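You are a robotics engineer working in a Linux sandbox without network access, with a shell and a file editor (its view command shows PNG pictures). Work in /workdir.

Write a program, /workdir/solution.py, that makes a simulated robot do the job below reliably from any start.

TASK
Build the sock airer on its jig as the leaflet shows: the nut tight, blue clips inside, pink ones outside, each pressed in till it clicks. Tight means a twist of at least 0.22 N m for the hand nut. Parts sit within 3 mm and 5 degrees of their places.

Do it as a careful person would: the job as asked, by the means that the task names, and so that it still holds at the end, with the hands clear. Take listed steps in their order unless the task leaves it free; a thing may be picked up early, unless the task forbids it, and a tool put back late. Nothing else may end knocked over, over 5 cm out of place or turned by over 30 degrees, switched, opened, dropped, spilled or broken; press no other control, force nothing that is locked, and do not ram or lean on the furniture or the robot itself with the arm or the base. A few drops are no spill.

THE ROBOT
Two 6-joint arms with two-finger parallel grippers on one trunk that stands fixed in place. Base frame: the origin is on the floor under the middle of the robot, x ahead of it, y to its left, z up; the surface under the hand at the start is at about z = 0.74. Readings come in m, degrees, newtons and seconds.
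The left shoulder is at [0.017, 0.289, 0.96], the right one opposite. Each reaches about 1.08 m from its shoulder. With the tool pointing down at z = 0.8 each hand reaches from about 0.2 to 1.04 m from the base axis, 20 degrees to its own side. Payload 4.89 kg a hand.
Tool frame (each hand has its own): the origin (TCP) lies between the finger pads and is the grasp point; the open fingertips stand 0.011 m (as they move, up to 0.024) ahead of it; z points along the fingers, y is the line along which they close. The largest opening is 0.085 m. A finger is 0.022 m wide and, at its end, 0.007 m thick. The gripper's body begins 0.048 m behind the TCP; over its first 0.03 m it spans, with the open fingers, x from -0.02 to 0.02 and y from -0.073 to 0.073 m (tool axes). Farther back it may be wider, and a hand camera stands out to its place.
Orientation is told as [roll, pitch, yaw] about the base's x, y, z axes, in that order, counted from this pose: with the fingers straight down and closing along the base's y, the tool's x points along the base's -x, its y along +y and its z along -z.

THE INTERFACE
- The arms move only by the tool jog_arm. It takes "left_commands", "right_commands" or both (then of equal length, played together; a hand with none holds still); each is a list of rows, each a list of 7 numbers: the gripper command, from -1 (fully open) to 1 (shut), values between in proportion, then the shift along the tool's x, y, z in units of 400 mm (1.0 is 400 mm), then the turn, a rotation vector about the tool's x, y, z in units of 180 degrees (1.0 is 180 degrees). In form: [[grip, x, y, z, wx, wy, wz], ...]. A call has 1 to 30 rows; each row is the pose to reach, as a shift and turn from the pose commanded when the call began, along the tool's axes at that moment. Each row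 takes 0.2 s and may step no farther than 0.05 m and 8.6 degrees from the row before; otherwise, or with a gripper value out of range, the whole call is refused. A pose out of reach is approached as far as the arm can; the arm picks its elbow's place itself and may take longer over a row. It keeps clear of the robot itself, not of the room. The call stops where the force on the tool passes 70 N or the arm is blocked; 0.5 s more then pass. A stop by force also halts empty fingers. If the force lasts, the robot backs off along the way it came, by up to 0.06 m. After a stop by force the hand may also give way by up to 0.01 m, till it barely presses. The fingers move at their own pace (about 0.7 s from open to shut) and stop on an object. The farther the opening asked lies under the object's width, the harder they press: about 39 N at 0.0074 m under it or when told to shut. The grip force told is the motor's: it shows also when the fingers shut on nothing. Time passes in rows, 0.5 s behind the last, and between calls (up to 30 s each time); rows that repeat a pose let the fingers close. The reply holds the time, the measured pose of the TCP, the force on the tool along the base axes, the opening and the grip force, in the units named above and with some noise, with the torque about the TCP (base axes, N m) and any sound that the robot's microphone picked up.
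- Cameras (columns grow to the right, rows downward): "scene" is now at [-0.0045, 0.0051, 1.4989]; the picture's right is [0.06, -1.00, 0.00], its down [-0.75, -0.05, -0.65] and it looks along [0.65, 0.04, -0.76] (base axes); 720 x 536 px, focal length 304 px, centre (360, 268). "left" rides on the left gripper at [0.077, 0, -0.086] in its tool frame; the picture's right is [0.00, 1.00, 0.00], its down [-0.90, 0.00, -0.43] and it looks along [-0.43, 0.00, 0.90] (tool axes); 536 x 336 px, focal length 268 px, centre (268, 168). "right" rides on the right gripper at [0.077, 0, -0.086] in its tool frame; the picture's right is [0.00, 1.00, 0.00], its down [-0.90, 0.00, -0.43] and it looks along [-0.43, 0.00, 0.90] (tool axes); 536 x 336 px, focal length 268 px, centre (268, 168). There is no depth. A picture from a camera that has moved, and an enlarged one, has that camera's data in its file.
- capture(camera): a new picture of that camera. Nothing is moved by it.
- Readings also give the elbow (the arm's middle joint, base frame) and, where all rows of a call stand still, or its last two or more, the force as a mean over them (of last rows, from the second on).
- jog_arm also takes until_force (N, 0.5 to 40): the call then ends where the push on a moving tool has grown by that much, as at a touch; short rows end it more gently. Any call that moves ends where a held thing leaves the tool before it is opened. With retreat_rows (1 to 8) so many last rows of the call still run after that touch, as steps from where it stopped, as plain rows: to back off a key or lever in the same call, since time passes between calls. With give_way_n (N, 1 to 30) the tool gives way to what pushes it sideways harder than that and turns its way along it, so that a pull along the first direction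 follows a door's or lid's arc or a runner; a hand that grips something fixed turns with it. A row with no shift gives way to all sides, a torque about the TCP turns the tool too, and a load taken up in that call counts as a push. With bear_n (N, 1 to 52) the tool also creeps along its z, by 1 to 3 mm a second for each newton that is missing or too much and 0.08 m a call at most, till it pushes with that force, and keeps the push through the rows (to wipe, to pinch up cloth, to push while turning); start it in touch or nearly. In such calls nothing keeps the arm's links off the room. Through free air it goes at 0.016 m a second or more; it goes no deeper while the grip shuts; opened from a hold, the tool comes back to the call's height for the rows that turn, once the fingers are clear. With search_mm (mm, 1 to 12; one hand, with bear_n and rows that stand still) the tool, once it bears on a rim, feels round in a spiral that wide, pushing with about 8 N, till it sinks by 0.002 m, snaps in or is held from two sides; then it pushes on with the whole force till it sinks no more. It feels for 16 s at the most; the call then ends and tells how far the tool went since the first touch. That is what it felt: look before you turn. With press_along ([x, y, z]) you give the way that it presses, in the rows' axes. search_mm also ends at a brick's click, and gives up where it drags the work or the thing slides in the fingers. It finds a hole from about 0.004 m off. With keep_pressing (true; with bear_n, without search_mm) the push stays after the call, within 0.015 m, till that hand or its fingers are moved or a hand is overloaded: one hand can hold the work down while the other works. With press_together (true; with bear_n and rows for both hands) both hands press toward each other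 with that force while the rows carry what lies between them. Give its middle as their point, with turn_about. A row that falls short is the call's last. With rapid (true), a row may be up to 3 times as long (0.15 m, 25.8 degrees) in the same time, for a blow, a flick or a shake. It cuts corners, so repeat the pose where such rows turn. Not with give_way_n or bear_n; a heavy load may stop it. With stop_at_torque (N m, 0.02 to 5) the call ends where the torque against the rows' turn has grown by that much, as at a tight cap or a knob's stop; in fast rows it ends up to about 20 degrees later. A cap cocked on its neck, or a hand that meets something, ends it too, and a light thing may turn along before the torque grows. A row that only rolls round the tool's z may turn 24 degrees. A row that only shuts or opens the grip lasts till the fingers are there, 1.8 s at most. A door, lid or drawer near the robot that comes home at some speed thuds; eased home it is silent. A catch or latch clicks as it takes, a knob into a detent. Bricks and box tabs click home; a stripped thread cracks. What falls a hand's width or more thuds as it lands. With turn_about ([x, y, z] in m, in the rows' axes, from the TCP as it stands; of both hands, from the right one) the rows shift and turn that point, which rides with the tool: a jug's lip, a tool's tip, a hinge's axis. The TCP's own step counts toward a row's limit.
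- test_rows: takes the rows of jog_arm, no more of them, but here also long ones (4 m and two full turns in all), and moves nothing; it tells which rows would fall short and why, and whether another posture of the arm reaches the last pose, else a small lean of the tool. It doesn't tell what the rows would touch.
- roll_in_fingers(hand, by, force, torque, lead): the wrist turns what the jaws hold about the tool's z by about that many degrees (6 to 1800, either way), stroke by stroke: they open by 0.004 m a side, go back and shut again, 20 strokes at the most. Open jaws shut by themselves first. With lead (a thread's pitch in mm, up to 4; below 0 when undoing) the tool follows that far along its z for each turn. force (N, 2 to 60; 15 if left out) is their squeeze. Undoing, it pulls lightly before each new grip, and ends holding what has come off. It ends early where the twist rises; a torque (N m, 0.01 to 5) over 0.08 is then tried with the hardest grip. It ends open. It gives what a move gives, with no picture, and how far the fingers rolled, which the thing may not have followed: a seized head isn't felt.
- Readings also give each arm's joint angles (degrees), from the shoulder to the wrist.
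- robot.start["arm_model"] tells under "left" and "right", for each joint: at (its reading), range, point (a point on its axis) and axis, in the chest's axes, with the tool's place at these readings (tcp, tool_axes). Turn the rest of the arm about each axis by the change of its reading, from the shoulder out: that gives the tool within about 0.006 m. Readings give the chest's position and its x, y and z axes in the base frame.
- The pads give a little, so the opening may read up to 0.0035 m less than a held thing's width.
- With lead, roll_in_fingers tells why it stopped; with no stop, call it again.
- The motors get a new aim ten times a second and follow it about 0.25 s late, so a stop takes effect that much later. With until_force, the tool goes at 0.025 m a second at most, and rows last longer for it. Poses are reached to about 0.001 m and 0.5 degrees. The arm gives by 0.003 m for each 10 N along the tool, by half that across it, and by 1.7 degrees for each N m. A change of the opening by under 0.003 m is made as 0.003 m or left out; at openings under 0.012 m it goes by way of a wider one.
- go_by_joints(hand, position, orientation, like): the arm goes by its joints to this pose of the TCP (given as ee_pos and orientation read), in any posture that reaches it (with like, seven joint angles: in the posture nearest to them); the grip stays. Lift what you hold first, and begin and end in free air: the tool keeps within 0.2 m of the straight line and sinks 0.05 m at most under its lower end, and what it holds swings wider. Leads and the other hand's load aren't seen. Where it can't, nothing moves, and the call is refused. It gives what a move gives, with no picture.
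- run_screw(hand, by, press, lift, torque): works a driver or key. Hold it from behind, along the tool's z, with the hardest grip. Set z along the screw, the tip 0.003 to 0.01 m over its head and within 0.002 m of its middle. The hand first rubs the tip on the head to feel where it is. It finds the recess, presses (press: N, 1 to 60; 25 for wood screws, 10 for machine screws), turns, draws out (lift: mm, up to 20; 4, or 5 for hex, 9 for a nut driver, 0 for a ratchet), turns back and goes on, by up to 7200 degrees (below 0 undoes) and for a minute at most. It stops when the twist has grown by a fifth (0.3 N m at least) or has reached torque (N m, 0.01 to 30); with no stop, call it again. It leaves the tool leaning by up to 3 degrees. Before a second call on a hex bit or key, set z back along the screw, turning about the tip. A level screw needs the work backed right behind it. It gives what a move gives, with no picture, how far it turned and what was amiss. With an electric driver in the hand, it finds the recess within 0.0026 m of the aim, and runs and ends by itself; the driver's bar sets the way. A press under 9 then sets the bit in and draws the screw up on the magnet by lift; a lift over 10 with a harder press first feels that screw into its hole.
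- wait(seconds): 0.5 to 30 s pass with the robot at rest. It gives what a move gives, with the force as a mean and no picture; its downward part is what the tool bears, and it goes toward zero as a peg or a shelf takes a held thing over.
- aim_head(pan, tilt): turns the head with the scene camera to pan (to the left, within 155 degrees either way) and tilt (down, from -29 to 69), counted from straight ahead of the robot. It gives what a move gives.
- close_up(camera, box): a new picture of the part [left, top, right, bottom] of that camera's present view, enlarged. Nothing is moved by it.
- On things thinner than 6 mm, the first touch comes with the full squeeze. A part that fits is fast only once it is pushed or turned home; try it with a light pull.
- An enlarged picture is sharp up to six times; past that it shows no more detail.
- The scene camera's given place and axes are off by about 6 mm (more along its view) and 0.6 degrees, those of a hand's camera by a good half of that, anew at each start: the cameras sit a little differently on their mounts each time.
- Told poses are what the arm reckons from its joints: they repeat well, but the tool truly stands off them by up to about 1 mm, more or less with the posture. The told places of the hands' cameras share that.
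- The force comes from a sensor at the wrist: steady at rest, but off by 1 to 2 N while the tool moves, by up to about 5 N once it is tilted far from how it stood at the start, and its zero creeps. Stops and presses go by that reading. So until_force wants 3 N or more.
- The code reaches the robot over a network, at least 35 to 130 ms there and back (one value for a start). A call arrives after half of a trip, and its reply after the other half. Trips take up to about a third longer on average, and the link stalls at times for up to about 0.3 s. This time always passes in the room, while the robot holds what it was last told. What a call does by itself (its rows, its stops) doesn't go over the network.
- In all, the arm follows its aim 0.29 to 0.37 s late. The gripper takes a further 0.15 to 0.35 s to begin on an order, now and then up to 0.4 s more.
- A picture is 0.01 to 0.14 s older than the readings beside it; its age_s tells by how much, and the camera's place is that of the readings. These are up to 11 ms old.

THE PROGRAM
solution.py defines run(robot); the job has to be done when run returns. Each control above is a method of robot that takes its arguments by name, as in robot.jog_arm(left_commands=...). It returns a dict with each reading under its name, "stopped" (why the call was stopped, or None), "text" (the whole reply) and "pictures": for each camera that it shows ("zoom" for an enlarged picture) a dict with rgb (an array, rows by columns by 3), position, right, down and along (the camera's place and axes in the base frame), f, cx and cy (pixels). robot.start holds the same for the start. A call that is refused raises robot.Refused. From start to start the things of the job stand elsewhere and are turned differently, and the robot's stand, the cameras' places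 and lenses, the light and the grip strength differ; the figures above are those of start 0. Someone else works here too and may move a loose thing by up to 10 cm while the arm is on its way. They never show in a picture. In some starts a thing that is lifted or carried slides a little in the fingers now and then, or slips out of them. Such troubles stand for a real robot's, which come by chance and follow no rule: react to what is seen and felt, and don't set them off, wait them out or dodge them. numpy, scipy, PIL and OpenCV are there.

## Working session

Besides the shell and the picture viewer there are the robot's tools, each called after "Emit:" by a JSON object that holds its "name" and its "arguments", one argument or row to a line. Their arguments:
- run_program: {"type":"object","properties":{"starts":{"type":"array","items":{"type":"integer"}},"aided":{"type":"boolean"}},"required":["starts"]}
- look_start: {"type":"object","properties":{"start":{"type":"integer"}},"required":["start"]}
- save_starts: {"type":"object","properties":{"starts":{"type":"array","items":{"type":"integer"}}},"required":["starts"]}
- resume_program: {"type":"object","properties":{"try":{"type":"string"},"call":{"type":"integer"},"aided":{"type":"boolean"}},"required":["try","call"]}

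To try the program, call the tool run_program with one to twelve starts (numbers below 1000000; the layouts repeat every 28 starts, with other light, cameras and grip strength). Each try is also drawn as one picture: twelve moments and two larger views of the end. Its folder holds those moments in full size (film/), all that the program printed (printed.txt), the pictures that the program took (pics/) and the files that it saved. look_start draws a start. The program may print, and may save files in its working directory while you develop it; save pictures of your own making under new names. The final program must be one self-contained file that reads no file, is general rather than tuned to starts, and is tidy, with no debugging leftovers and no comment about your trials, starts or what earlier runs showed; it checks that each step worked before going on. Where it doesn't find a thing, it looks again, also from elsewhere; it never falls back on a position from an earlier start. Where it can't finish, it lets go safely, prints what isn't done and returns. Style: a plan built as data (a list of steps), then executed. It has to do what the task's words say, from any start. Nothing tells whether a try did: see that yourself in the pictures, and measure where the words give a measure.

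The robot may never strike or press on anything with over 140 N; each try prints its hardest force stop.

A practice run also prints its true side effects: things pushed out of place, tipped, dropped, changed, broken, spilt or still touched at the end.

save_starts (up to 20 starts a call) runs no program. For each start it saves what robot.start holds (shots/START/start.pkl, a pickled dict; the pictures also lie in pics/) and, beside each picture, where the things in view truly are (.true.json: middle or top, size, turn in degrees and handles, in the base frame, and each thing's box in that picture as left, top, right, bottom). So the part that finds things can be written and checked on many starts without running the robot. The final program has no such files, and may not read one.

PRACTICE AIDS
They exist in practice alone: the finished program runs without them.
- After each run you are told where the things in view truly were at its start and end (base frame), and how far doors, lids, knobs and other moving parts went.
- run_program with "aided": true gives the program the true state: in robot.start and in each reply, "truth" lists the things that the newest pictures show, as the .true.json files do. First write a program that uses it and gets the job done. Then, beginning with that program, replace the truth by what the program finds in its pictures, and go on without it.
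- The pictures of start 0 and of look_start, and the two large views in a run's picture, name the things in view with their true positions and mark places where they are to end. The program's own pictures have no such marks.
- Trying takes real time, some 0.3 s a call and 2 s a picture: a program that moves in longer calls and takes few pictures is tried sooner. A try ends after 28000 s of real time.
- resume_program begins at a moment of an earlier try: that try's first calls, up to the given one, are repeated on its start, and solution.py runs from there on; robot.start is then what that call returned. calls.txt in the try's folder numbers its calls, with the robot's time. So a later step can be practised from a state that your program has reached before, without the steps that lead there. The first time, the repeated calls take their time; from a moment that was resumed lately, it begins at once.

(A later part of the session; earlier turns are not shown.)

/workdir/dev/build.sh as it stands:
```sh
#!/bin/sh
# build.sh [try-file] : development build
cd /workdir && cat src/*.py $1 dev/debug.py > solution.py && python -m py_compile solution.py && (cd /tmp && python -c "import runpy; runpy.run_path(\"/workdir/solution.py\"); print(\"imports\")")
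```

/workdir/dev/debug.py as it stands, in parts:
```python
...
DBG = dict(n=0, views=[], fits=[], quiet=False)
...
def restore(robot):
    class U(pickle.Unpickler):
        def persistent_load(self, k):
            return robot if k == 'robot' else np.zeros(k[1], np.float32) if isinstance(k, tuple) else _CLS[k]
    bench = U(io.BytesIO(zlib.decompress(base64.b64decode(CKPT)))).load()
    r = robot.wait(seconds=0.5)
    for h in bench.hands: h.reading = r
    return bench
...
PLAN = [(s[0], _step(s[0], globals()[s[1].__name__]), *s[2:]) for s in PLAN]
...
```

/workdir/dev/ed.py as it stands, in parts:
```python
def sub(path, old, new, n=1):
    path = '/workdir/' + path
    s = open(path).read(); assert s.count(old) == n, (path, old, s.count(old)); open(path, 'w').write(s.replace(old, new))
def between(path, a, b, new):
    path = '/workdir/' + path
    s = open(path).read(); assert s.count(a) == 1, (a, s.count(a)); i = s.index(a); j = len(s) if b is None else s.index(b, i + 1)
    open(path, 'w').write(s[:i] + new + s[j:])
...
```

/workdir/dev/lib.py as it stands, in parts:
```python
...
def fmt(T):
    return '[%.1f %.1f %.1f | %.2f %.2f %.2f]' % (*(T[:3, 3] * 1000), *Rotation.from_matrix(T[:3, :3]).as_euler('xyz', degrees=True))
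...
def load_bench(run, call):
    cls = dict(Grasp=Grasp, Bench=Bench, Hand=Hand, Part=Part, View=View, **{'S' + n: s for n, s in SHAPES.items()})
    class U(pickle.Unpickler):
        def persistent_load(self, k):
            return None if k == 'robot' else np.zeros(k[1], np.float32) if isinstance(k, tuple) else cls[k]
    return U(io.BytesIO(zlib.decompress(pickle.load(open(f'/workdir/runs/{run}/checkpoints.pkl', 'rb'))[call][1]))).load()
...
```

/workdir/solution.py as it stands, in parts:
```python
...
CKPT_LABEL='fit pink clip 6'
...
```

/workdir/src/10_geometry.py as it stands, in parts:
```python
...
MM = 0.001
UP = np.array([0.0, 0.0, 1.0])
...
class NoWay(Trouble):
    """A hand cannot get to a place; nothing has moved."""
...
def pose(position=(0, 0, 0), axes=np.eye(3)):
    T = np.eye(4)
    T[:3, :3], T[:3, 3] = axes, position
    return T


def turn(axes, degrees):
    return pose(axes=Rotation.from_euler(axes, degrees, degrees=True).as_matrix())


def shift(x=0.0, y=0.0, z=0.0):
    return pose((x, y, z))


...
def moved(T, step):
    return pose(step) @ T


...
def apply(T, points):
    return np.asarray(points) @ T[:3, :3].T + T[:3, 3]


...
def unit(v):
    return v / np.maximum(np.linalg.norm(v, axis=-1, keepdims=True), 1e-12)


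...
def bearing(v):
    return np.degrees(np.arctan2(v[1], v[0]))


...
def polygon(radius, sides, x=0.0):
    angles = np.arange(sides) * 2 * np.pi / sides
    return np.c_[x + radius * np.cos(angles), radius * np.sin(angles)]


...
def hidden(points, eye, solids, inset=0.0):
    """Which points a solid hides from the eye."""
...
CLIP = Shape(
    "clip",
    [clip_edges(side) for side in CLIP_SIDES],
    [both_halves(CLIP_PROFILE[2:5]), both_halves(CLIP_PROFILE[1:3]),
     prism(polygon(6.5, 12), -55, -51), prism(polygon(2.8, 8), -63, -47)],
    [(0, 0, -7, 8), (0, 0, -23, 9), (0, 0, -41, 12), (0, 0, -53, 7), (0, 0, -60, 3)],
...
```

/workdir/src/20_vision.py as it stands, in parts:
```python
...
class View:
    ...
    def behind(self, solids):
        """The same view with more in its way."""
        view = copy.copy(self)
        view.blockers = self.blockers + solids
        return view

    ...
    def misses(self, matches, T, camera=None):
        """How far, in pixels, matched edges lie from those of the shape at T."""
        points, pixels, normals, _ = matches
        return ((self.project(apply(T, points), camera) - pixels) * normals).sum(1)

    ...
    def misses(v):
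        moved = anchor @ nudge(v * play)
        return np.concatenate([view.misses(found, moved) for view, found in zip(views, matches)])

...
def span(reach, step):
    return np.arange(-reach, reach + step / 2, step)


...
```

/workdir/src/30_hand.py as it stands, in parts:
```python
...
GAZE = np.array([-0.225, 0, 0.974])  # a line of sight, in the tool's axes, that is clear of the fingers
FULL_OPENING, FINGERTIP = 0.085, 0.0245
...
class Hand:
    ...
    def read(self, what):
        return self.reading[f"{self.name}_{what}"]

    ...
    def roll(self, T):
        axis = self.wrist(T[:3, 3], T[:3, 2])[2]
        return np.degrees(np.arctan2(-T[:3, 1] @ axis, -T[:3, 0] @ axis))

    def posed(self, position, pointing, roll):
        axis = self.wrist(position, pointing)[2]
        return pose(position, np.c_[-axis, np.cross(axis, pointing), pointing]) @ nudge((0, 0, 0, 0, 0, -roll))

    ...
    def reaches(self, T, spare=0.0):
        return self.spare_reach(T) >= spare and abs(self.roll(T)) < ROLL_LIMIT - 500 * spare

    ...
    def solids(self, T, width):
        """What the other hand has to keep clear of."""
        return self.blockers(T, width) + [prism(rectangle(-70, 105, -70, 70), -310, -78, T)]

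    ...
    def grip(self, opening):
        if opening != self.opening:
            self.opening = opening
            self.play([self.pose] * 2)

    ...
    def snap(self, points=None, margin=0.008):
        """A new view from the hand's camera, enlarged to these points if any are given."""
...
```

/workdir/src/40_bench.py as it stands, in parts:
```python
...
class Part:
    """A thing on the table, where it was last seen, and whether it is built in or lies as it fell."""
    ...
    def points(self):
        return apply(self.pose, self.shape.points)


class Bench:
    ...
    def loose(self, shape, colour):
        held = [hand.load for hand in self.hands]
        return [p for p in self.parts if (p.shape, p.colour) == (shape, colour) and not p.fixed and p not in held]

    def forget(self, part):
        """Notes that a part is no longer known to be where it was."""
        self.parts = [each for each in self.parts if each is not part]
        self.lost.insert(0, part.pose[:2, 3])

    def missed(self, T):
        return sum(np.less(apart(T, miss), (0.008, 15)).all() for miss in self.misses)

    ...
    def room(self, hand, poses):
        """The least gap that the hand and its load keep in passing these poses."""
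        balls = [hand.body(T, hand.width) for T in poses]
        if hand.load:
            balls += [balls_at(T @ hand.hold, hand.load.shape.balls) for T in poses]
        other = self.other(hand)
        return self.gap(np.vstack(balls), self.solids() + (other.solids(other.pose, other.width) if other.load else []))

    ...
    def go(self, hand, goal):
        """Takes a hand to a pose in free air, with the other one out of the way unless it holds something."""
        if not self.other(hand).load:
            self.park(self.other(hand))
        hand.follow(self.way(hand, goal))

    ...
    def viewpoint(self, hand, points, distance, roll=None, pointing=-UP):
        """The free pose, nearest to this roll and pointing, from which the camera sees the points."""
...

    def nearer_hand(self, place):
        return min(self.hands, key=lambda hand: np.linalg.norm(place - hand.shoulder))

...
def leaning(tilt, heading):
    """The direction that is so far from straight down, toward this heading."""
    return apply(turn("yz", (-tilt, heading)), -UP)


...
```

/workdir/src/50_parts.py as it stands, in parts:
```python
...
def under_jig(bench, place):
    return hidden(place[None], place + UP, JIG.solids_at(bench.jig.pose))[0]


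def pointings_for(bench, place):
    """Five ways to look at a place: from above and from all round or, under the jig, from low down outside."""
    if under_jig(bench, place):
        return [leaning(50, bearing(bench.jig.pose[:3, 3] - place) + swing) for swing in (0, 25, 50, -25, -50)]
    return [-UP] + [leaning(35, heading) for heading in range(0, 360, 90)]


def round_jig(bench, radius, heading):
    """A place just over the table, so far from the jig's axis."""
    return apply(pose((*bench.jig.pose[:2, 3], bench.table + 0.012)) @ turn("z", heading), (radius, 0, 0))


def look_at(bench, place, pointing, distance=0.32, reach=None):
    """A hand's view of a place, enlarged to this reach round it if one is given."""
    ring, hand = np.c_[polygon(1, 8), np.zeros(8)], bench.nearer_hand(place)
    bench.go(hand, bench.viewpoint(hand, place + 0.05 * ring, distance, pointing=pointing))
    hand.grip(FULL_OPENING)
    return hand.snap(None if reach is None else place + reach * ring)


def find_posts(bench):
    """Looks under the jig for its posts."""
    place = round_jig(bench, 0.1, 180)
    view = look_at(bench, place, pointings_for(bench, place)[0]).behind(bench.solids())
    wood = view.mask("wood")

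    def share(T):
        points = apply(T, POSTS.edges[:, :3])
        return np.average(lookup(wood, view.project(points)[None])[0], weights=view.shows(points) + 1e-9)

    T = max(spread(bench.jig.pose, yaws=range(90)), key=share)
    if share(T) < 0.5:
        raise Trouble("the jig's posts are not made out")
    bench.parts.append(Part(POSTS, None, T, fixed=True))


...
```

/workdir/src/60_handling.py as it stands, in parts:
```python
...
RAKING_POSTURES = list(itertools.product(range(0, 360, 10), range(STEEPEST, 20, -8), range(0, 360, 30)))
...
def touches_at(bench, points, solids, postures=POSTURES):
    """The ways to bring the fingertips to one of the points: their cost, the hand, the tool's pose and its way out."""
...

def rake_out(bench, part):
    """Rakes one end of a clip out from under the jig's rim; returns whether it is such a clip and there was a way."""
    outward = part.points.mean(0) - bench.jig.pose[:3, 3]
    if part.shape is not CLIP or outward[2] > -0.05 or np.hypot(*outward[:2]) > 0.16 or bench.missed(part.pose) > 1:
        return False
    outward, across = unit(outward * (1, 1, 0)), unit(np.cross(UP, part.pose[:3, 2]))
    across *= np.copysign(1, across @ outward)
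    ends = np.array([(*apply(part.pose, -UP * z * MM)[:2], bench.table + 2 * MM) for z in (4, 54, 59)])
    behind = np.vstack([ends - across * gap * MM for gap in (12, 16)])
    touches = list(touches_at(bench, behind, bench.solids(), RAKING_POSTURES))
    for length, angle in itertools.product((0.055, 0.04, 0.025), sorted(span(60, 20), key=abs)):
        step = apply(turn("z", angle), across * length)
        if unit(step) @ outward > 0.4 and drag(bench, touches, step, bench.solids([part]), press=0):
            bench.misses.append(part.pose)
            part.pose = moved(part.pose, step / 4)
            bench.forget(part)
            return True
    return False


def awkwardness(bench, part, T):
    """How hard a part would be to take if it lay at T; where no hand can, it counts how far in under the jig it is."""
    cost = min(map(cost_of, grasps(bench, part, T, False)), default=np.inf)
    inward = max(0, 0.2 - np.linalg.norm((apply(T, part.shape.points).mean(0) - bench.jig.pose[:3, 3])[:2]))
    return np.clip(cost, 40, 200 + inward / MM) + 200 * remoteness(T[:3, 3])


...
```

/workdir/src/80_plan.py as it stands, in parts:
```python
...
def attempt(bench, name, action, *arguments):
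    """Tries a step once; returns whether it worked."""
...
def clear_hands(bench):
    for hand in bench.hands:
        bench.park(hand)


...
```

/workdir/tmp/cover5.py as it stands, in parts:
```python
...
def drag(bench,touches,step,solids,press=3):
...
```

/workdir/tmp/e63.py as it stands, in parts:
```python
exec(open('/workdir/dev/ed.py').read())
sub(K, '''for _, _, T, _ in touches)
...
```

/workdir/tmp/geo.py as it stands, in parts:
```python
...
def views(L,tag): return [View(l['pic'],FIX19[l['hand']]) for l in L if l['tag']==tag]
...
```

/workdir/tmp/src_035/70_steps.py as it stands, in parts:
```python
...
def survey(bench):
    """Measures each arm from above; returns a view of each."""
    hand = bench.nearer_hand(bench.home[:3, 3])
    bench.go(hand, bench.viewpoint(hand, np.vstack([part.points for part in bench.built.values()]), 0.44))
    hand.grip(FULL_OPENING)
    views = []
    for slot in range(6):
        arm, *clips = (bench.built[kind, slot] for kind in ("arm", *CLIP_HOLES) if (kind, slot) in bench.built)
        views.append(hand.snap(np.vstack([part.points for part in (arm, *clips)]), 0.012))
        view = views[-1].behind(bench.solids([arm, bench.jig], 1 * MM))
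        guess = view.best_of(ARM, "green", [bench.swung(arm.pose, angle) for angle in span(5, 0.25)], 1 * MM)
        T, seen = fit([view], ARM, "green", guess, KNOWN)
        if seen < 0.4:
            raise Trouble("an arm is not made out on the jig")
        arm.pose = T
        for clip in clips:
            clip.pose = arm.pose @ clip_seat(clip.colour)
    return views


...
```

View /workdir/tmp/a.png

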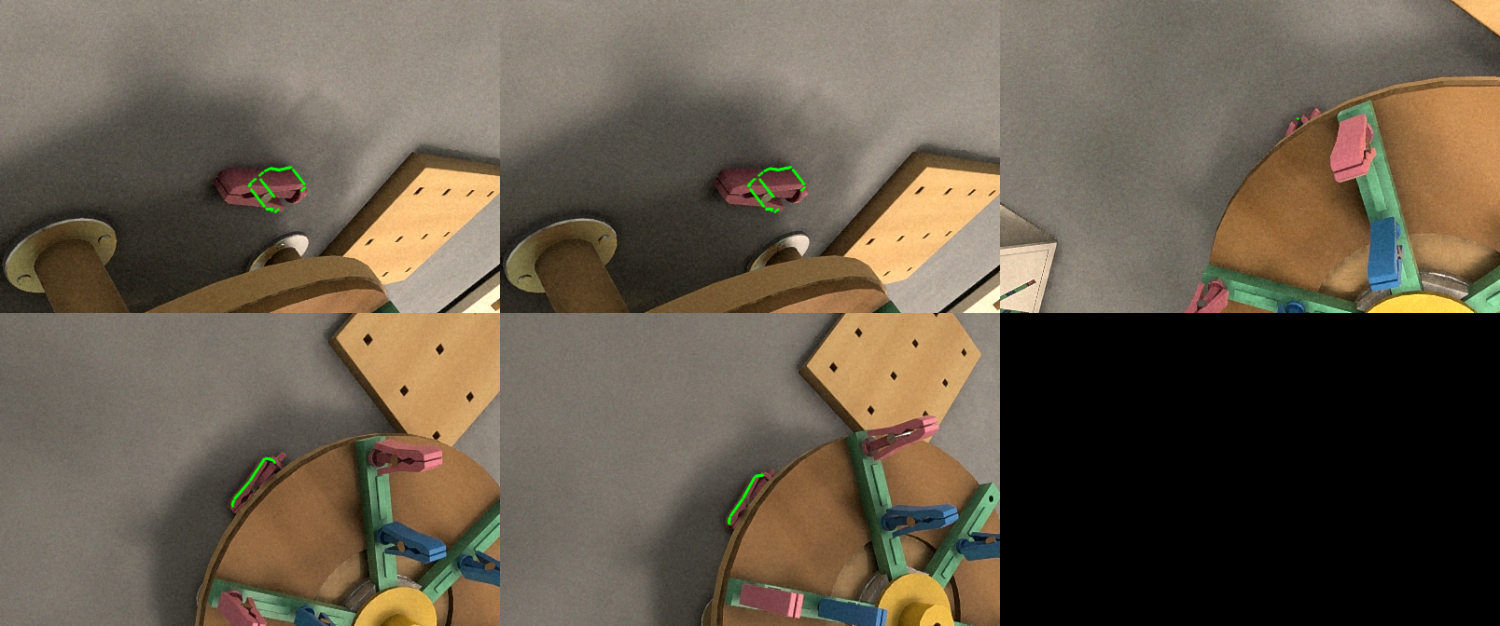

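```bash
cd /workdir && pkill -f cover5; cat dev/ed.py; cat > tmp/f2.py <<'E'
exec(open('/workdir/dev/lib.py').read())
import sys
ring=np.c_[polygon(1, 8), np.zeros(8)]
for run,call in (('063_start161',564),('053_start209',384),('053_start216',368),('053_start206',383)):
    b=load_bench(run,call); print(run,fmt(b.jig.pose))
    for r,h in ((0.135,0),(0.135,-30),(0.135,40),(0.12,80),(0.12,-120)):
        place=round_jig(b,r,h); out=[]
        for byeye in (0,1):
            s=''
            for z in pointings_for(b,place):
                hand=b.nearer_hand(place-z*0.26*byeye)
                try:
                    T=b.viewpoint(hand,place+0.05*ring,0.26,pointing=z); e=apply(T,hand.mount[:3,3])-place
                    s+=' %s%4.0f/%2.0f%s'%(hand.name[0],bearing(e),np.degrees(np.arcsin(e[2]/0.26)),'H' if hidden(place[None],e+place,b.solids(b.loose(CLIP,'pink')))[0] else ' ')
                except NoWay: s+=' none'
            out.append(s)
        print(r,h,' |'.join(out))
E
python tmp/f2.py
```

```text
def sub(path, old, new, n=1):
    path = '/workdir/' + path
    s = open(path).read(); assert s.count(old) == n, (path, old, s.count(old)); open(path, 'w').write(s.replace(old, new))
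def between(path, a, b, new):
    path = '/workdir/' + path
    s = open(path).read(); assert s.count(a) == 1, (a, s.count(a)); i = s.index(a); j = len(s) if b is None else s.index(b, i + 1)
    open(path, 'w').write(s[:i] + new + s[j:])
G, V, H, B, P, K, S = ['src/' + n for n in ('10_geometry.py', '20_vision.py', '30_hand.py', '40_bench.py', '50_parts.py', '60_handling.py', '70_steps.py')]
063_start161 [726.2 50.4 817.7 | 0.00 0.00 -30.83]
0.135 0  l  65/30  l  65/30  l  65/30  l  65/30  l  65/30  | l  65/30  l  65/30  l  65/30  r -81/69H r -97/32H
0.135 -30  r -85/32  r -85/32  r -73/37  r -85/32  r -79/27  | r -85/32  r -85/32  l  44/77H r -85/32  r -79/27 
0.135 40  l  67/40  l  70/30  l  77/32  l  64/51  l  64/51  | l  67/40  l  70/30  l  77/32  l  64/51  l  64/51 
0.12 80  l  71/29  l  99/28  l 117/33  l  50/28  l  71/29  | l  71/29  l  99/28  l 117/33  l  50/28  l  71/29 
0.12 -120  r-107/33  r-100/28  r -83/33  r-135/30  r-156/33  | r-107/33  r-100/28  r -83/33  r-135/30  r-156/33 
053_start209 [675.2 50.0 817.3 | 0.00 0.00 30.33]
0.135 0  l  76/27  l  76/27  l  76/27  l  76/27  l  76/27  | l  76/27  l  76/27  l  76/27  r -70/27  r -70/27 
0.135 -30  r -54/41  r -54/41  r -54/41  r -54/41  r -54/41  | r -54/41  r -54/41  l  67/57H r -54/41  r -54/41 
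0.135 40  l  92/41  l  80/35  l 100/30  l  92/41  l  92/41  | l  92/41  l  80/35  l 100/30  l  92/41  l  92/41 
0.12 80  l  93/33  l 111/28  l 127/27  l  72/38  l  92/33  | l  93/33  l 111/28  l 127/27  l  72/38  l  92/33 
0.12 -120  r-106/33  r-101/28  r -84/33  r-159/33  r-179/30  | r-106/33  r-101/28  r -84/33  r-159/33  r-179/30 
053_start216 [675.0 99.8 817.8 | 0.00 -0.00 29.92]
0.135 0  l  79/27  l  79/27  l  79/27  l  79/27  l  79/27  | l  79/27  l  79/27  l  79/27  l  79/27  r -48/42 
0.135 -30  l  79/86H l  68/67H l  70/57H l -99/63H l -99/63H | r -51/42  l  68/67H l  70/57H r -51/42  r -51/42 
0.135 40  l  95/32  l  95/32  l 101/31  l  95/32  l  95/32  | l  95/32  l  95/32  l 101/31  l  95/32  l  95/32 
0.12 80  l  94/34  l 112/28  l 128/27  l  65/30  l  96/33  | l  94/34  l 112/28  l 128/27  l  65/30  l  96/33 
0.12 -120  r-116/27  r-110/34  r -83/32  r-158/32  r-179/29  | r-116/27  r-110/34  r -83/32  r-158/32  r-179/29 
053_start206 [625.1 -100.2 817.5 | 0.00 -0.00 -30.07]
0.135 0  r -78/27  r -78/27  r -78/27  r -78/27  r -78/27  | r -78/27  r -78/27  l  65/27  r -78/27  r -78/27 
0.135 -30  r -63/37  r -63/37  r -63/37  r -42/32  r -64/37  | r -63/37  r -63/37  r -63/37  r -42/32  r -64/37 
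0.135 40  r  98/66H r  98/66H r  98/66H r  98/66H r -54/72H | l  80/32  l  78/33  l  96/28  l  81/41  r -54/72H
0.12 80  l  90/30  l 105/27  l 123/28  l  70/35  l  79/33  | l  90/30  l 105/27  l 123/28  l  70/35  l  79/33 
0.12 -120  r-111/29  r-107/31  r -78/29  r-109/29  r 170/28  | r-111/29  r-107/31  r -78/29  r-109/29  r 170/28 
```

```bash
cd /workdir && grep -n "viewpoint\|look_at(" src/*.py dev/*.py dev/*.tpl | grep -v "^dev/try_in.py" | cut -c1-170; cat src/70_steps.py src/80_plan.py
```

```text
src/40_bench.py:121:    def viewpoint(self, hand, points, distance, roll=None, pointing=-UP):
src/40_bench.py:216:        bench.go(hand, bench.viewpoint(hand, points, 0.19, roll, leaning(tilt, outward + swing)))
src/40_bench.py:241:        bench.go(hand, bench.viewpoint(hand, apply(bench.leaflet, LEAFLET.points), 0.5, 0, leaning(45, yaw)))
src/50_parts.py:53:def look_at(bench, place, pointing, distance=0.32, reach=None):
src/50_parts.py:56:    bench.go(hand, bench.viewpoint(hand, place + 0.05 * ring, distance, pointing=pointing))
src/50_parts.py:64:    view = look_at(bench, place, pointings_for(bench, place)[0]).behind(bench.solids())
src/50_parts.py:184:    views = [look_at(bench, place, pointing, 0.26, 0.09).behind(bench.solids(margin=1 * MM))
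src/50_parts.py:223:            view = look_at(bench, place, pointings_for(bench, place)[0])
src/70_steps.py:93:        bench.go(hand, bench.viewpoint(hand, points, 0.44, pointing=pointing))
dev/flip.py:17:        take_stock(bench, look_at(bench, b0[:3, 3], -UP), BOARD, 'wood'); print('board', fmt(inv(b0) @ bench.loose(BOARD, 'wood')[0].pose))
dev/try2.py:3:    b.go(hand, b.viewpoint(hand, pts, 0.36)); hand.grip(FULL_OPENING)
dev/try_touch.py:21:        eye.follow(bench.way(eye, bench.viewpoint(eye, clip.points, 0.3, 0, leaning(50, -50))))
def arm_seat(slot):
    return SLOTS[slot] @ shift(PIN_RADIUS - PIN_HOLE, 0, ARM_HEIGHT)


def clip_seat(colour):
    return shift(CLIP_HOLES[colour], 0, CLIP_HEIGHT)


def fit_arm(bench, slot):
    """Puts an arm on a pin of the hub."""
    seat = arm_seat(slot)
    hand, _ = fetch(bench, ARM, "green", bench.jig.pose @ seat)
    arm = hand.load
    engage(bench, hand, bench.jig, seat, PIN_HEIGHT, 7 * MM)
    release(hand)
    view = hand.snap(arm.points).behind(bench.solids([arm]))
    arm.pose, seen = fit([view], ARM, "green", bench.jig.pose @ seat, play_on(UP, 20, 10))
    if seen < 0.6 or apart(arm.pose, bench.jig.pose @ seat)[0] > 3 * MM:
        bench.forget(arm)
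        raise Trouble("the arm does not lie in its place")
    arm.fixed, bench.built["arm", slot] = True, arm


def roll_nut(bench, hand, degrees):
    """Turns the nut between the fingers, lets go and measures its height; returns whether it met the torque."""
    nut, hand.load = bench.built["nut"], None
    stopped = hand.order(bench.robot.roll_in_fingers, hand=hand.name, by=degrees, lead=np.copysign(NUT_PITCH, degrees),
                         torque=NUT_TORQUE if degrees > 0 else 2 * NUT_TORQUE)
    hand.opening = hand.width
    hand.grip(NUT.width + SLACK)
    hand.move(raised(hand.pose, 0.04), 0.008)
    view = hand.snap(nut.points, 0.012)
    guess = view.best_of(NUT, "yellow", spread(bench.jig.pose @ NUT_SEAT, zs=range(-2, 16)), 1.5 * MM)
    T, seen = fit([view], NUT, "yellow", guess, (2, 2, 5, 2, 2, 0.01), 4 * MM)
    if seen < 0.5:
        raise Trouble("the nut is not made out on the stud")
    nut.pose = T
    return "torque" in (stopped or "")


def start_nut(bench):
    """Sets the nut on the stud and gives it its first turn."""
    if "nut" not in bench.built:
        hand, way = fetch(bench, NUT, "yellow", bench.jig.pose @ NUT_SEAT)
        nut = hand.load
        engage(bench, hand, bench.jig, NUT_SEAT @ way, STUD_HEIGHT - ARM_HEIGHT, 3.5 * MM)
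        nut.pose, nut.fixed, bench.built["nut"] = hand.load_pose, True, nut
        roll_nut(bench, hand, 360)


def reach_knob(bench):
    """Brings the open fingers round the knob of the nut on the stud; returns the hand."""
    foot = bench.built["nut"].pose[2, 3] - NUT.handle[2]
    place = np.r_[bench.jig.pose[:2, 3], foot + FINGERTIP + 3 * MM]
    hand = bench.nearer_hand(bench.home[:3, 3])
    over = hand.posed(place + UP * 0.04, -UP, 0)
    hand.grip(NUT.width + SLACK)
    bench.go(hand, over)
    hand.settle(over)
    hand.feel(-UP * 0.04, 5, 4 * MM)
    return hand


def tighten_nut(bench):
    """Runs the nut down on the arms until it takes the torque; one that sticks on the way is turned back."""
    tight = any(roll_nut(bench, reach_knob(bench), 720) for _ in range(6))
    high = bench.built["nut"].pose[2, 3] - (bench.jig.pose @ NUT_SEAT)[2, 3]
    if tight and high > 4 * MM:
        roll_nut(bench, reach_knob(bench), -360)
    if not tight or high > 4 * MM:
        raise Trouble(f"the nut is {'stuck' if tight else 'loose'}, {high / MM:.0f} mm over the arms")


def measure_arm(bench, hand, slot):
    """Measures a built-in arm, and with it its clips; returns the view, or None if the arm is not made out."""
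    arm, *clips = (bench.built[kind, slot] for kind in ("arm", *CLIP_HOLES) if (kind, slot) in bench.built)
    whole = hand.snap(np.vstack([part.points for part in (arm, *clips)]), 0.012)
    view = whole.behind(bench.solids([arm, bench.jig], 1 * MM))
    guess = view.best_of(ARM, "green", [bench.swung(arm.pose, angle) for angle in span(5, 0.25)], 1 * MM)
    T, seen = fit([view], ARM, "green", guess, KNOWN)
    if seen < 0.4:
        return None
    arm.pose = T
    for clip in clips:
        clip.pose = arm.pose @ clip_seat(clip.colour)
    return whole


def survey(bench):
    """Measures all arms from one place, above them or else to a side; returns a view of each."""
    hand, points = bench.nearer_hand(bench.home[:3, 3]), np.vstack([part.points for part in bench.built.values()])
    for pointing in [-UP] + [leaning(15, heading) for heading in range(0, 360, 90)]:
        bench.go(hand, bench.viewpoint(hand, points, 0.44, pointing=pointing))
        hand.grip(FULL_OPENING)
        views = [measure_arm(bench, hand, slot) for slot in range(6)]
        if all(views):
            return views
    raise Trouble("an arm is not made out on the jig")


def clicked(hand):
    return "snap" in hand.heard or "click" in hand.heard


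def press_till_click(hand, depth):
    for force in (24, 32, 40):
        if not clicked(hand):
            hand.feel(-UP * depth, force, 1 * MM)


def press_home(bench, clip):
    """Pushes on a clip with the shut fingertips, which can bear harder than a grip."""
    hand = bench.grasp.hand
    over, lowest = fingertip_on(clip.pose[:3, 3] + UP * 0.006, clip.pose @ inv(bench.grasp.hold))
    bench.go(hand, raised(over, 0.006))
    hand.grip(0)
    hand.settle(over, lowest)
    press_till_click(hand, 0.06)
    hand.grip(SLACK)
    hand.move(raised(over, 0.01))
    if not clicked(hand):
        raise Trouble(f"the {clip} does not click")


def fit_clip(bench, colour, slot):
    """Sets a clip in its hole and presses it till it clicks."""
    arm, seat = bench.built["arm", slot], clip_seat(colour)
    if (colour, slot) not in bench.built:
        hand, way = fetch(bench, CLIP, colour, arm.pose @ seat)
        clip, hand.heard = hand.load, ""
        engage(bench, hand, arm, seat @ way, CLIP_STUD, 5 * MM)
        press_till_click(hand, 0.028)
        release(hand)
        clip.pose = arm.pose @ seat @ way
        if not clicked(hand) and not confirm(bench, hand, clip):
            raise Trouble(f"the {clip} does not stand in its hole")
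        clip.fixed, bench.built[colour, slot] = True, clip
    if not clicked(bench.grasp.hand):
        press_home(bench, bench.built[colour, slot])


def skews(bench):
    """How far each pink clip stands beside its place, midway between where the hub and the jig would have it."""
    survey(bench)
    view = bench.nearer_hand(bench.home[:3, 3]).snap(bench.jig.points, 0).behind(bench.solids([bench.jig], 1 * MM))
    hub, seen = fit([view], JIG, None, bench.home, play_on(UP, 2, 2))
    hub = hub if seen > 0.4 else bench.home
    hub = hub @ turn("z", bearing((inv(hub) @ bench.home)[:3, 0]) / 2)
    return np.array([(inv(hub @ SLOTS[slot]) @ bench.built["pink", slot].pose)[1, 3] for slot in range(6)])


def push_aside(bench, clip, distance):
    """Pushes a built-in clip along its y with one of the open fingers, which swings its arm on the pin."""
    grasp = min(grasps(bench, clip, clip.pose, True), key=cost_of, default=None)
    if not grasp:
        raise Trouble(f"no hand gets at a {clip}")
    hand = grasp.hand
    hand.grip(grasp.width + SLACK)
    bench.go(hand, raised(grasp.tool, RISE))
    T, seen = locate(hand.snap(clip.points).behind(bench.solids([clip])), CLIP, clip.colour, clip.pose)
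    around = pose((T if seen > 0.45 else clip.pose)[:3, 3], clip.pose[:3, :3]) @ inv(grasp.hold)
    hand.settle(raised(around, RISE))
    if not hand.feel(-UP * (RISE - 6 * MM), 5, 3 * MM):
        step = clip.pose[:3, 1] * (distance + np.copysign(hand.width - CLIP.width, distance) / 2)
        hand.settle(moved(around, step + UP * 6 * MM), (0, 0, 0.015))
        hand.move(raised(around, 6 * MM))
    hand.move(raised(around, RISE), 0.008)


def straighten(bench):
    """The hub has some play in the jig, so the nut leaves the arms askew on their pins: eases them into line."""
    for limit in np.linspace(1, 2, 16) * MM:
        slot, offset = max(enumerate(skews(bench)), key=lambda skew: abs(skew[1]))
        if abs(offset) < limit:
            return
        push_aside(bench, bench.built["pink", slot], -offset)
    raise Trouble("the arms stay askew")


def check_clips(bench):
    """Looks whether each hole has its clip."""
    views = survey(bench)
    for colour, (slot, view) in itertools.product(CLIP_HOLES, enumerate(views)):
        clip = bench.built[colour, slot]
        in_sight = view.behind(bench.solids([clip], 3 * MM)).shows(apply(clip.pose, CLIP_HEAD)).all()
        if in_sight and not stands_at(view, colour, clip.pose, 0.2):
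            raise Trouble(f"a {clip} is not seen in its place")


# ---------------------------------------------------------------- the plan

PLAN = (
    [("find the jig", find_jig)]
    + [(f"calibrate the {side} camera", calibrate, side) for side in ("left", "right")]
    + [("measure the leaflet", measure_leaflet), ("find the parts", find_parts), ("find the jig's posts", find_posts)]
    + [(f"fit arm {slot + 1}", fit_arm, slot) for slot in range(6)]
    + [("start the nut", start_nut), ("tighten the nut", tighten_nut), ("measure the arms", survey)]
    + [(f"fit {colour} clip {slot + 1}", fit_clip, colour, slot) for colour in ("blue", "pink") for slot in range(6)]
    + [("straighten the arms", straighten), ("check the clips", check_clips)]
)
ATTEMPTS = 8


def recover(bench):
    """After a trouble: notes a part that a hand has lost, and puts aside one that it still holds."""
    for hand in bench.hands:
        hand.pause()
        if hand.load and holds(hand):
            put_aside(bench, hand)
        if hand.load:
            hand.load.pose = (hand.load.pose + hand.load_pose) / 2
            bench.forget(hand.load)
            hand.load = None


def attempt(bench, name, action, *arguments):
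    """Tries a step once; returns whether it worked."""
    try:
        action(bench, *arguments)
    except Trouble as trouble:
        print(f"{name}: {trouble}")
        return False
    return True


def clear_hands(bench):
    for hand in bench.hands:
        bench.park(hand)


def run(robot):
    bench = Bench(robot)
    for number, step in enumerate(PLAN):
        for _ in range(ATTEMPTS):
            if attempt(bench, *step):
                break
            any(attempt(bench, "free the hands", recover) for _ in range(ATTEMPTS))
        else:
            attempt(bench, "clear the hands", clear_hands)
            print("Not done:", ", ".join(step[0] for step in PLAN[number:]))
            return
    attempt(bench, "clear the hands", clear_hands)
    print("The airer is built.")
```

```bash
cd /workdir && cat > tmp/e64.py <<'E'
exec(open('/workdir/dev/ed.py').read())
between(B, "    def viewpoint(", "    def nearer_hand(", '''    def viewpoint(self, hands, points, distance, roll=None, pointing=-UP, earlier=()):
        """A hand and a free pose for seeing the points: near to this roll and pointing, and unlike earlier views."""
        middle, solids, options = points.mean(0), self.solids([p for p in self.parts if not p.fixed]), []
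        for hand in hands:
            wanted = hand.roll(hand.pose) if roll is None else roll
            pointings = [pointing] + [leaning(tilt, bearing(middle - hand.shoulder) + swing)
                                      for tilt in (10, 20, 30, 40, 50) for swing in (0, -40, 40, -80, 80)]
            for z, r in itertools.product(pointings, [wanted, *span(150, 50)]):
                T = hand.posed(middle, z, r)
                T = pose(middle - apply(T, hand.mount[:3, 3] + GAZE * distance)) @ T
                eye, cost = apply(T, hand.mount[:3, 3]), 100 * np.linalg.norm(z - pointing) + 0.15 * abs(r - wanted)
                if hand.reaches(T, 0.005):
                    alike = sum(max(0, 1 - np.linalg.norm(eye - view.camera[:3, 3]) / 0.1) for view in earlier)
                    options.append((cost + 200 * hidden(points, eye, solids, 2 * MM).mean() + 60 * alike, hand, T))
        for _, hand, T in sorted(options, key=lambda option: option[0]):
            if self.room(hand, [T]) > 0.025:
                return hand, T
        raise NoWay("there is no free place to look from")

''')
sub(B, "bench.go(hand, bench.viewpoint(hand, points, 0.19,", "bench.go(*bench.viewpoint([hand], points, 0.19,")
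sub(B, "bench.go(hand, bench.viewpoint(hand, apply(bench.leaflet", "bench.go(*bench.viewpoint([hand], apply(bench.leaflet")
sub(S, "bench.go(hand, bench.viewpoint(hand, points, 0.44", "bench.go(*bench.viewpoint([hand], points, 0.44")
between(P, "def look_at(", "def find_posts(", '''def look_at(bench, place, pointing, distance=0.32, reach=None, earlier=()):
    """A hand's view of a place, unlike these earlier ones, and enlarged to this reach round it if one is given."""
    ring = np.c_[polygon(1, 8), np.zeros(8)]
    hands = bench.hands if under_jig(bench, place) else [bench.nearer_hand(place)]
    hand, T = bench.viewpoint(hands, place + 0.05 * ring, distance, None, pointing, earlier)
    bench.go(hand, T)
    hand.grip(FULL_OPENING)
    return hand.snap(None if reach is None else place + reach * ring)


''')
sub(P, '''    views = [look_at(bench, place, pointing, 0.26, 0.09).behind(bench.solids(margin=1 * MM))
             for pointing in pointings_for(bench, place)]
''', '''    views = []
    for pointing in pointings_for(bench, place):
        views.append(look_at(bench, place, pointing, 0.26, 0.09, views).behind(bench.solids(margin=1 * MM)))
''')
E
python tmp/e64.py; cat > tmp/f2.py <<'E'
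exec(open('/workdir/dev/lib.py').read())
import sys,types
ring=np.c_[polygon(1, 8), np.zeros(8)]
for run,call in (('063_start161',564),('053_start209',384),('053_start216',368),('053_start206',383)):
    b=load_bench(run,call); print(run,fmt(b.jig.pose))
    for r,h in ((0.135,0),(0.135,-30),(0.135,40),(0.12,80),(0.12,-120),(0.16,0),(0.3,0)):
        place=round_jig(b,r,h); s='';views=[]
        for z in pointings_for(b,place):
            try:
                hand,T=b.viewpoint(b.hands if under_jig(b,place) else [b.nearer_hand(place)],place+0.05*ring,0.26,None,z,views); e=apply(T,hand.mount[:3,3])-place
                views.append(types.SimpleNamespace(camera=pose(e+place)))
                s+=' %s%4.0f/%2.0f%s'%(hand.name[0],bearing(e),np.degrees(np.arcsin(e[2]/0.2601)),'H' if hidden(place[None],e+place,b.solids(b.loose(CLIP,'pink')))[0] else ' ')
            except NoWay: s+=' none'
        print(r,h,s)
E
python tmp/f2.py
```

```text
063_start161 [726.2 50.4 817.7 | 0.00 0.00 -30.83]
0.135 0  l  65/30  l  77/27  l  56/52  r -81/69H r -97/32H
0.135 -30  r -85/32  r -60/41  r -89/59  r -74/27  r-111/27 
0.135 40  l  67/40  l  93/33  l  89/27  l  64/51  l 104/68H
0.12 80  l  71/29  l  99/28  l 127/27  l  50/28  l  82/37 
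0.12 -120  r-107/33  r-100/28  r -73/27  r-135/30  r-168/27 
0.16 0  l  59/51  l  65/30  l 113/80  l  49/62  l  63/41 
0.3 0  l 124/80  l 157/58  l-151/72  l  93/60  l 105/41 
053_start209 [675.2 50.0 817.3 | 0.00 0.00 30.33]
0.135 0  l  76/27  l  64/30  l  87/32  r -70/27  r -51/42 
0.135 -30  r -54/41  r -84/32  r -54/71  r -61/51  r -79/27 
0.135 40  l  92/41  l  72/28  l 100/30  l  63/50  r -50/61H
0.12 80  l  93/33  l 111/28  l 140/30  l  65/30  l  81/37 
0.12 -120  r-106/33  r-101/28  r -73/27  r-159/33  l-179/29 
0.16 0  l  41/70  l  58/51  l-167/74H l  87/32  l  64/30 
0.3 0  l 140/59  l 176/42  l-156/83  l  98/60  l 116/37 
053_start216 [675.0 99.8 817.8 | 0.00 -0.00 29.92]
0.135 0  l  79/27  l  67/30  l  79/27  r -48/42  r -55/30 
0.135 -30  r -51/42  r -81/32  r -49/70  r -59/51  r -90/30 
0.135 40  l  95/32  l  73/29  l 101/31  l  67/50  l 101/60 
0.12 80  l  94/34  l 113/29  r 140/28  l  65/30  l  86/27 
0.12 -120  r-116/27  r -87/29  r -67/27  l-160/34  l 176/28 
0.16 0  l 113/77  l  78/37  l-125/73  l  90/32  l  65/40 
0.3 0  l  69/82  l 162/48  l 168/66  l 119/57  l 119/37 
053_start206 [625.1 -100.2 817.5 | 0.00 -0.00 -30.07]
0.135 0  l  65/27  l  53/30  l  76/41  r -78/27  r -58/41 
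0.135 -30  r -63/37  r -43/68  l  39/52  r -40/35  r -83/27 
0.135 40  l  80/32  l  56/29  l  96/28  l  51/50  l  86/59 
0.12 80  l  90/30  l 118/32  l 136/28  l  62/28  l  68/37 
0.12 -120  r-111/29  r -78/40  r -56/34  l-154/30  l 178/31 
0.16 0  r -14/76  r -56/49  r -60/38  r -90/33  r  79/72 
0.3 0  r  53/86  r 165/66  r -67/57  r -42/69  r  99/54 
```

```bash
cd /workdir && cat > tmp/e65.py <<'E'
exec(open('/workdir/dev/ed.py').read())
between(K, "def rake_out(", "def awkwardness(", '''def rake_out(bench, part):
    """Rakes a clip that lies under the jig's rim outward, by one end or else lengthwise; returns whether it did."""
    outward = part.points.mean(0) - bench.jig.pose[:3, 3]
    if part.shape is not CLIP or outward[2] > -0.05 or np.hypot(*outward[:2]) > 0.16 or bench.missed(part.pose) > 1:
        return False
    outward, along = unit(outward * (1, 1, 0)), unit(part.pose[:3, 2] * (1, 1, 0))
    across = unit(outward - along * (along @ outward))
    strokes = ((across, (4, 54, 59), 60, 0.4), (-along, [3], 20, -0.1), (along, [60], 20, -0.1))
    for direction, depths, swing, least in strokes:
        ends = np.array([(*apply(part.pose, -UP * depth * MM)[:2], bench.table + 2 * MM) for depth in depths])
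        behind = np.vstack([ends - direction * gap * MM for gap in (12, 16)])
        touches = list(touches_at(bench, behind, bench.solids(), RAKING_POSTURES))
        for length, angle in itertools.product((0.055, 0.04, 0.025), sorted(span(swing, 20), key=abs)):
            step = apply(turn("z", angle), direction * length)
            if unit(step) @ outward > least and drag(bench, touches, step, bench.solids([part]), press=0):
                bench.misses.append(part.pose)
                part.pose = moved(part.pose, step / 4)
                bench.forget(part)
                return True
    return False


''')
E
python tmp/e65.py; cat > tmp/cover6.py <<'E'
exec(open('/workdir/tmp/cover5.py').read().split('cases=')[0])
cases=[('063_start161',600,None,0,0)]+[(l.split()[0],int(l.split()[1]),*map(float,l.split()[2:5])) for f in (1,2) for l in open(f'tmp/cov2_{f}.txt') if ('start198' in l and '0.13' in l) or ('start210' in l and '0.13' in l)]
cases+=[('056_start161',437,r,h,180+h+d) for r,h,d in ((0.135,0,0),(0.125,0,20),(0.13,15,-15),(0.13,-15,170))]
for run,call,r,h,yaw in cases[int(sys.argv[1])::2]:
    b=load_bench(run,call); t=time.time()
    if r:
        b.parts=[q for q in b.parts if q not in b.loose(CLIP,'pink')]
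        c=round_jig(b,r,h); c[2]=b.table+0.0063
        p=Part(CLIP,'pink',pose(c)@turn('z',yaw)@turn('x',90)@shift(z=0.031)); p.fallen=True; b.parts.append(p)
    else: p=b.loose(CLIP,'pink')[0]
    print(run[9:],r,h,yaw,end=' ')
    print('cos %.2f'%(unit(LAST[3])@p.pose[:3,2]) if rake_out(b,p) else 'NONE','%.0fs'%(time.time()-t),flush=True)
E
(timeout 550 python tmp/cover6.py 0 > tmp/c6_0.txt &  timeout 550 python tmp/cover6.py 1 > tmp/c6_1.txt; wait); cat tmp/c6_?.txt
```

```text
161 None 0 0 rake l lean 56 len 40  cos -0.93 54s
210 0.1384 -20.17 346.92 rake r lean 48 len 55  cos -0.94 53s
161 0.125 0 200 NONE 64s
161 0.13 -15 335 rake r lean 56 len 55  cos -0.94 51s
198 0.1307 -62.89 53.25 NONE 74s
161 0.135 0 180 rake l lean 56 len 40  cos -0.94 52s
161 0.13 15 180 rake l lean 64 len 55  cos 0.00 38s
```

```bash
cd /workdir && cat dev/resume.sh; cat > dev/try_step.py <<'E'


# ---- practice only: runs the checkpoint's step
def run(robot):
    bench = restore(robot); DBG['bench'] = bench
    first = [s[0] for s in PLAN].index(CKPT_LABEL)
    for _ in range(2):
        if attempt(bench, *PLAN[first]): print('fitted'); break
        attempt(bench, "free the hands", recover)
    clear_hands(bench)
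E
dev/resume.sh 063_start161 564 dev/try_step.py
```

```text
#!/bin/sh
# resume.sh run call try-file
cd /workdir && dev/build.sh $3 && python - <<EOF
import pickle,base64
c=pickle.load(open('runs/$1/checkpoints.pkl','rb'))[$2]
open('solution.py','a').write('\nCKPT_CALL=$2\nCKPT_LABEL=%r\nCKPT=%r\n'%(c[0],base64.b64encode(c[1])))
print(c[0])
EOF
imports
fit pink clip 6
```

Emit:
{"name": "resume_program", "arguments": {
  "try": "063_start161",
  "call": 564
}}

```text
start 161: the program ran to its end; ended at 1899 s after 162 calls; force stops 0; side effects: none; picture: runs/064_start161/film.png
truly, at the start (base frame, m): airer arm middle [0.959, 0.124, 0.747], turned -45.0 degrees; airer arm middle [0.642, 0.331, 0.747], turned -42.0 degrees; airer arm middle [0.748, 0.535, 0.747], turned 102.0 degrees; airer arm middle [0.593, 0.518, 0.747], turned -32.0 degrees; airer arm middle [0.714, 0.432, 0.747], turned 12.0 degrees; airer arm middle [0.81, 0.382, 0.747], turned 88.0 degrees; sock clip middle [0.905, -0.231, 0.778], turned 7.0 degrees; sock clip middle [0.853, -0.237, 0.778], turned 7.0 degrees; sock clip middle [0.796, -0.198, 0.778], turned 7.0 degrees; sock clip middle [0.899, -0.186, 0.778], turned 7.0 degrees; sock clip middle [0.785, -0.107, 0.778], turned 7.0 degrees; sock clip middle [0.79, -0.152, 0.778], turned 7.0 degrees; sock clip middle [0.837, -0.1, 0.778], turned 7.0 degrees; sock clip middle [0.848, -0.192, 0.778], turned 7.0 degrees; sock clip middle [0.894, -0.14, 0.778], turned 7.0 degrees; sock clip middle [0.842, -0.146, 0.778], turned 7.0 degrees
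truly, at the end (base frame, m): airer arm middle [0.727, -0.031, 0.825], turned -88.0 degrees; airer arm middle [0.796, 0.011, 0.825], turned -28.0 degrees; airer arm middle [0.655, 0.008, 0.825], turned -149.0 degrees; airer arm middle [0.654, 0.089, 0.825], turned 152.0 degrees; airer arm middle [0.724, 0.131, 0.825], turned 91.0 degrees; airer arm middle [0.794, 0.092, 0.825], turned 32.0 degrees; sock clip middle [0.658, 0.01, 0.854], turned 31.0 degrees; sock clip middle [0.657, 0.087, 0.854], turned -28.0 degrees; sock clip middle [0.791, 0.091, 0.854], turned 32.0 degrees; sock clip middle [0.724, 0.128, 0.854], turned 91.0 degrees; sock clip middle [0.727, -0.028, 0.854], turned 92.0 degrees; sock clip middle [0.794, 0.012, 0.854], turned -28.0 degrees; sock clip middle [0.841, -0.014, 0.854], turned -28.0 degrees; sock clip middle [0.611, -0.018, 0.854], turned 31.0 degrees; sock clip middle [0.609, 0.113, 0.854], turned -28.0 degrees; sock clip middle [0.723, 0.182, 0.854], turned 91.0 degrees
fit pink clip 6: the pink clip did not pass from hand to hand
fit pink clip 6: the pink clip is not made out in the fingers
```

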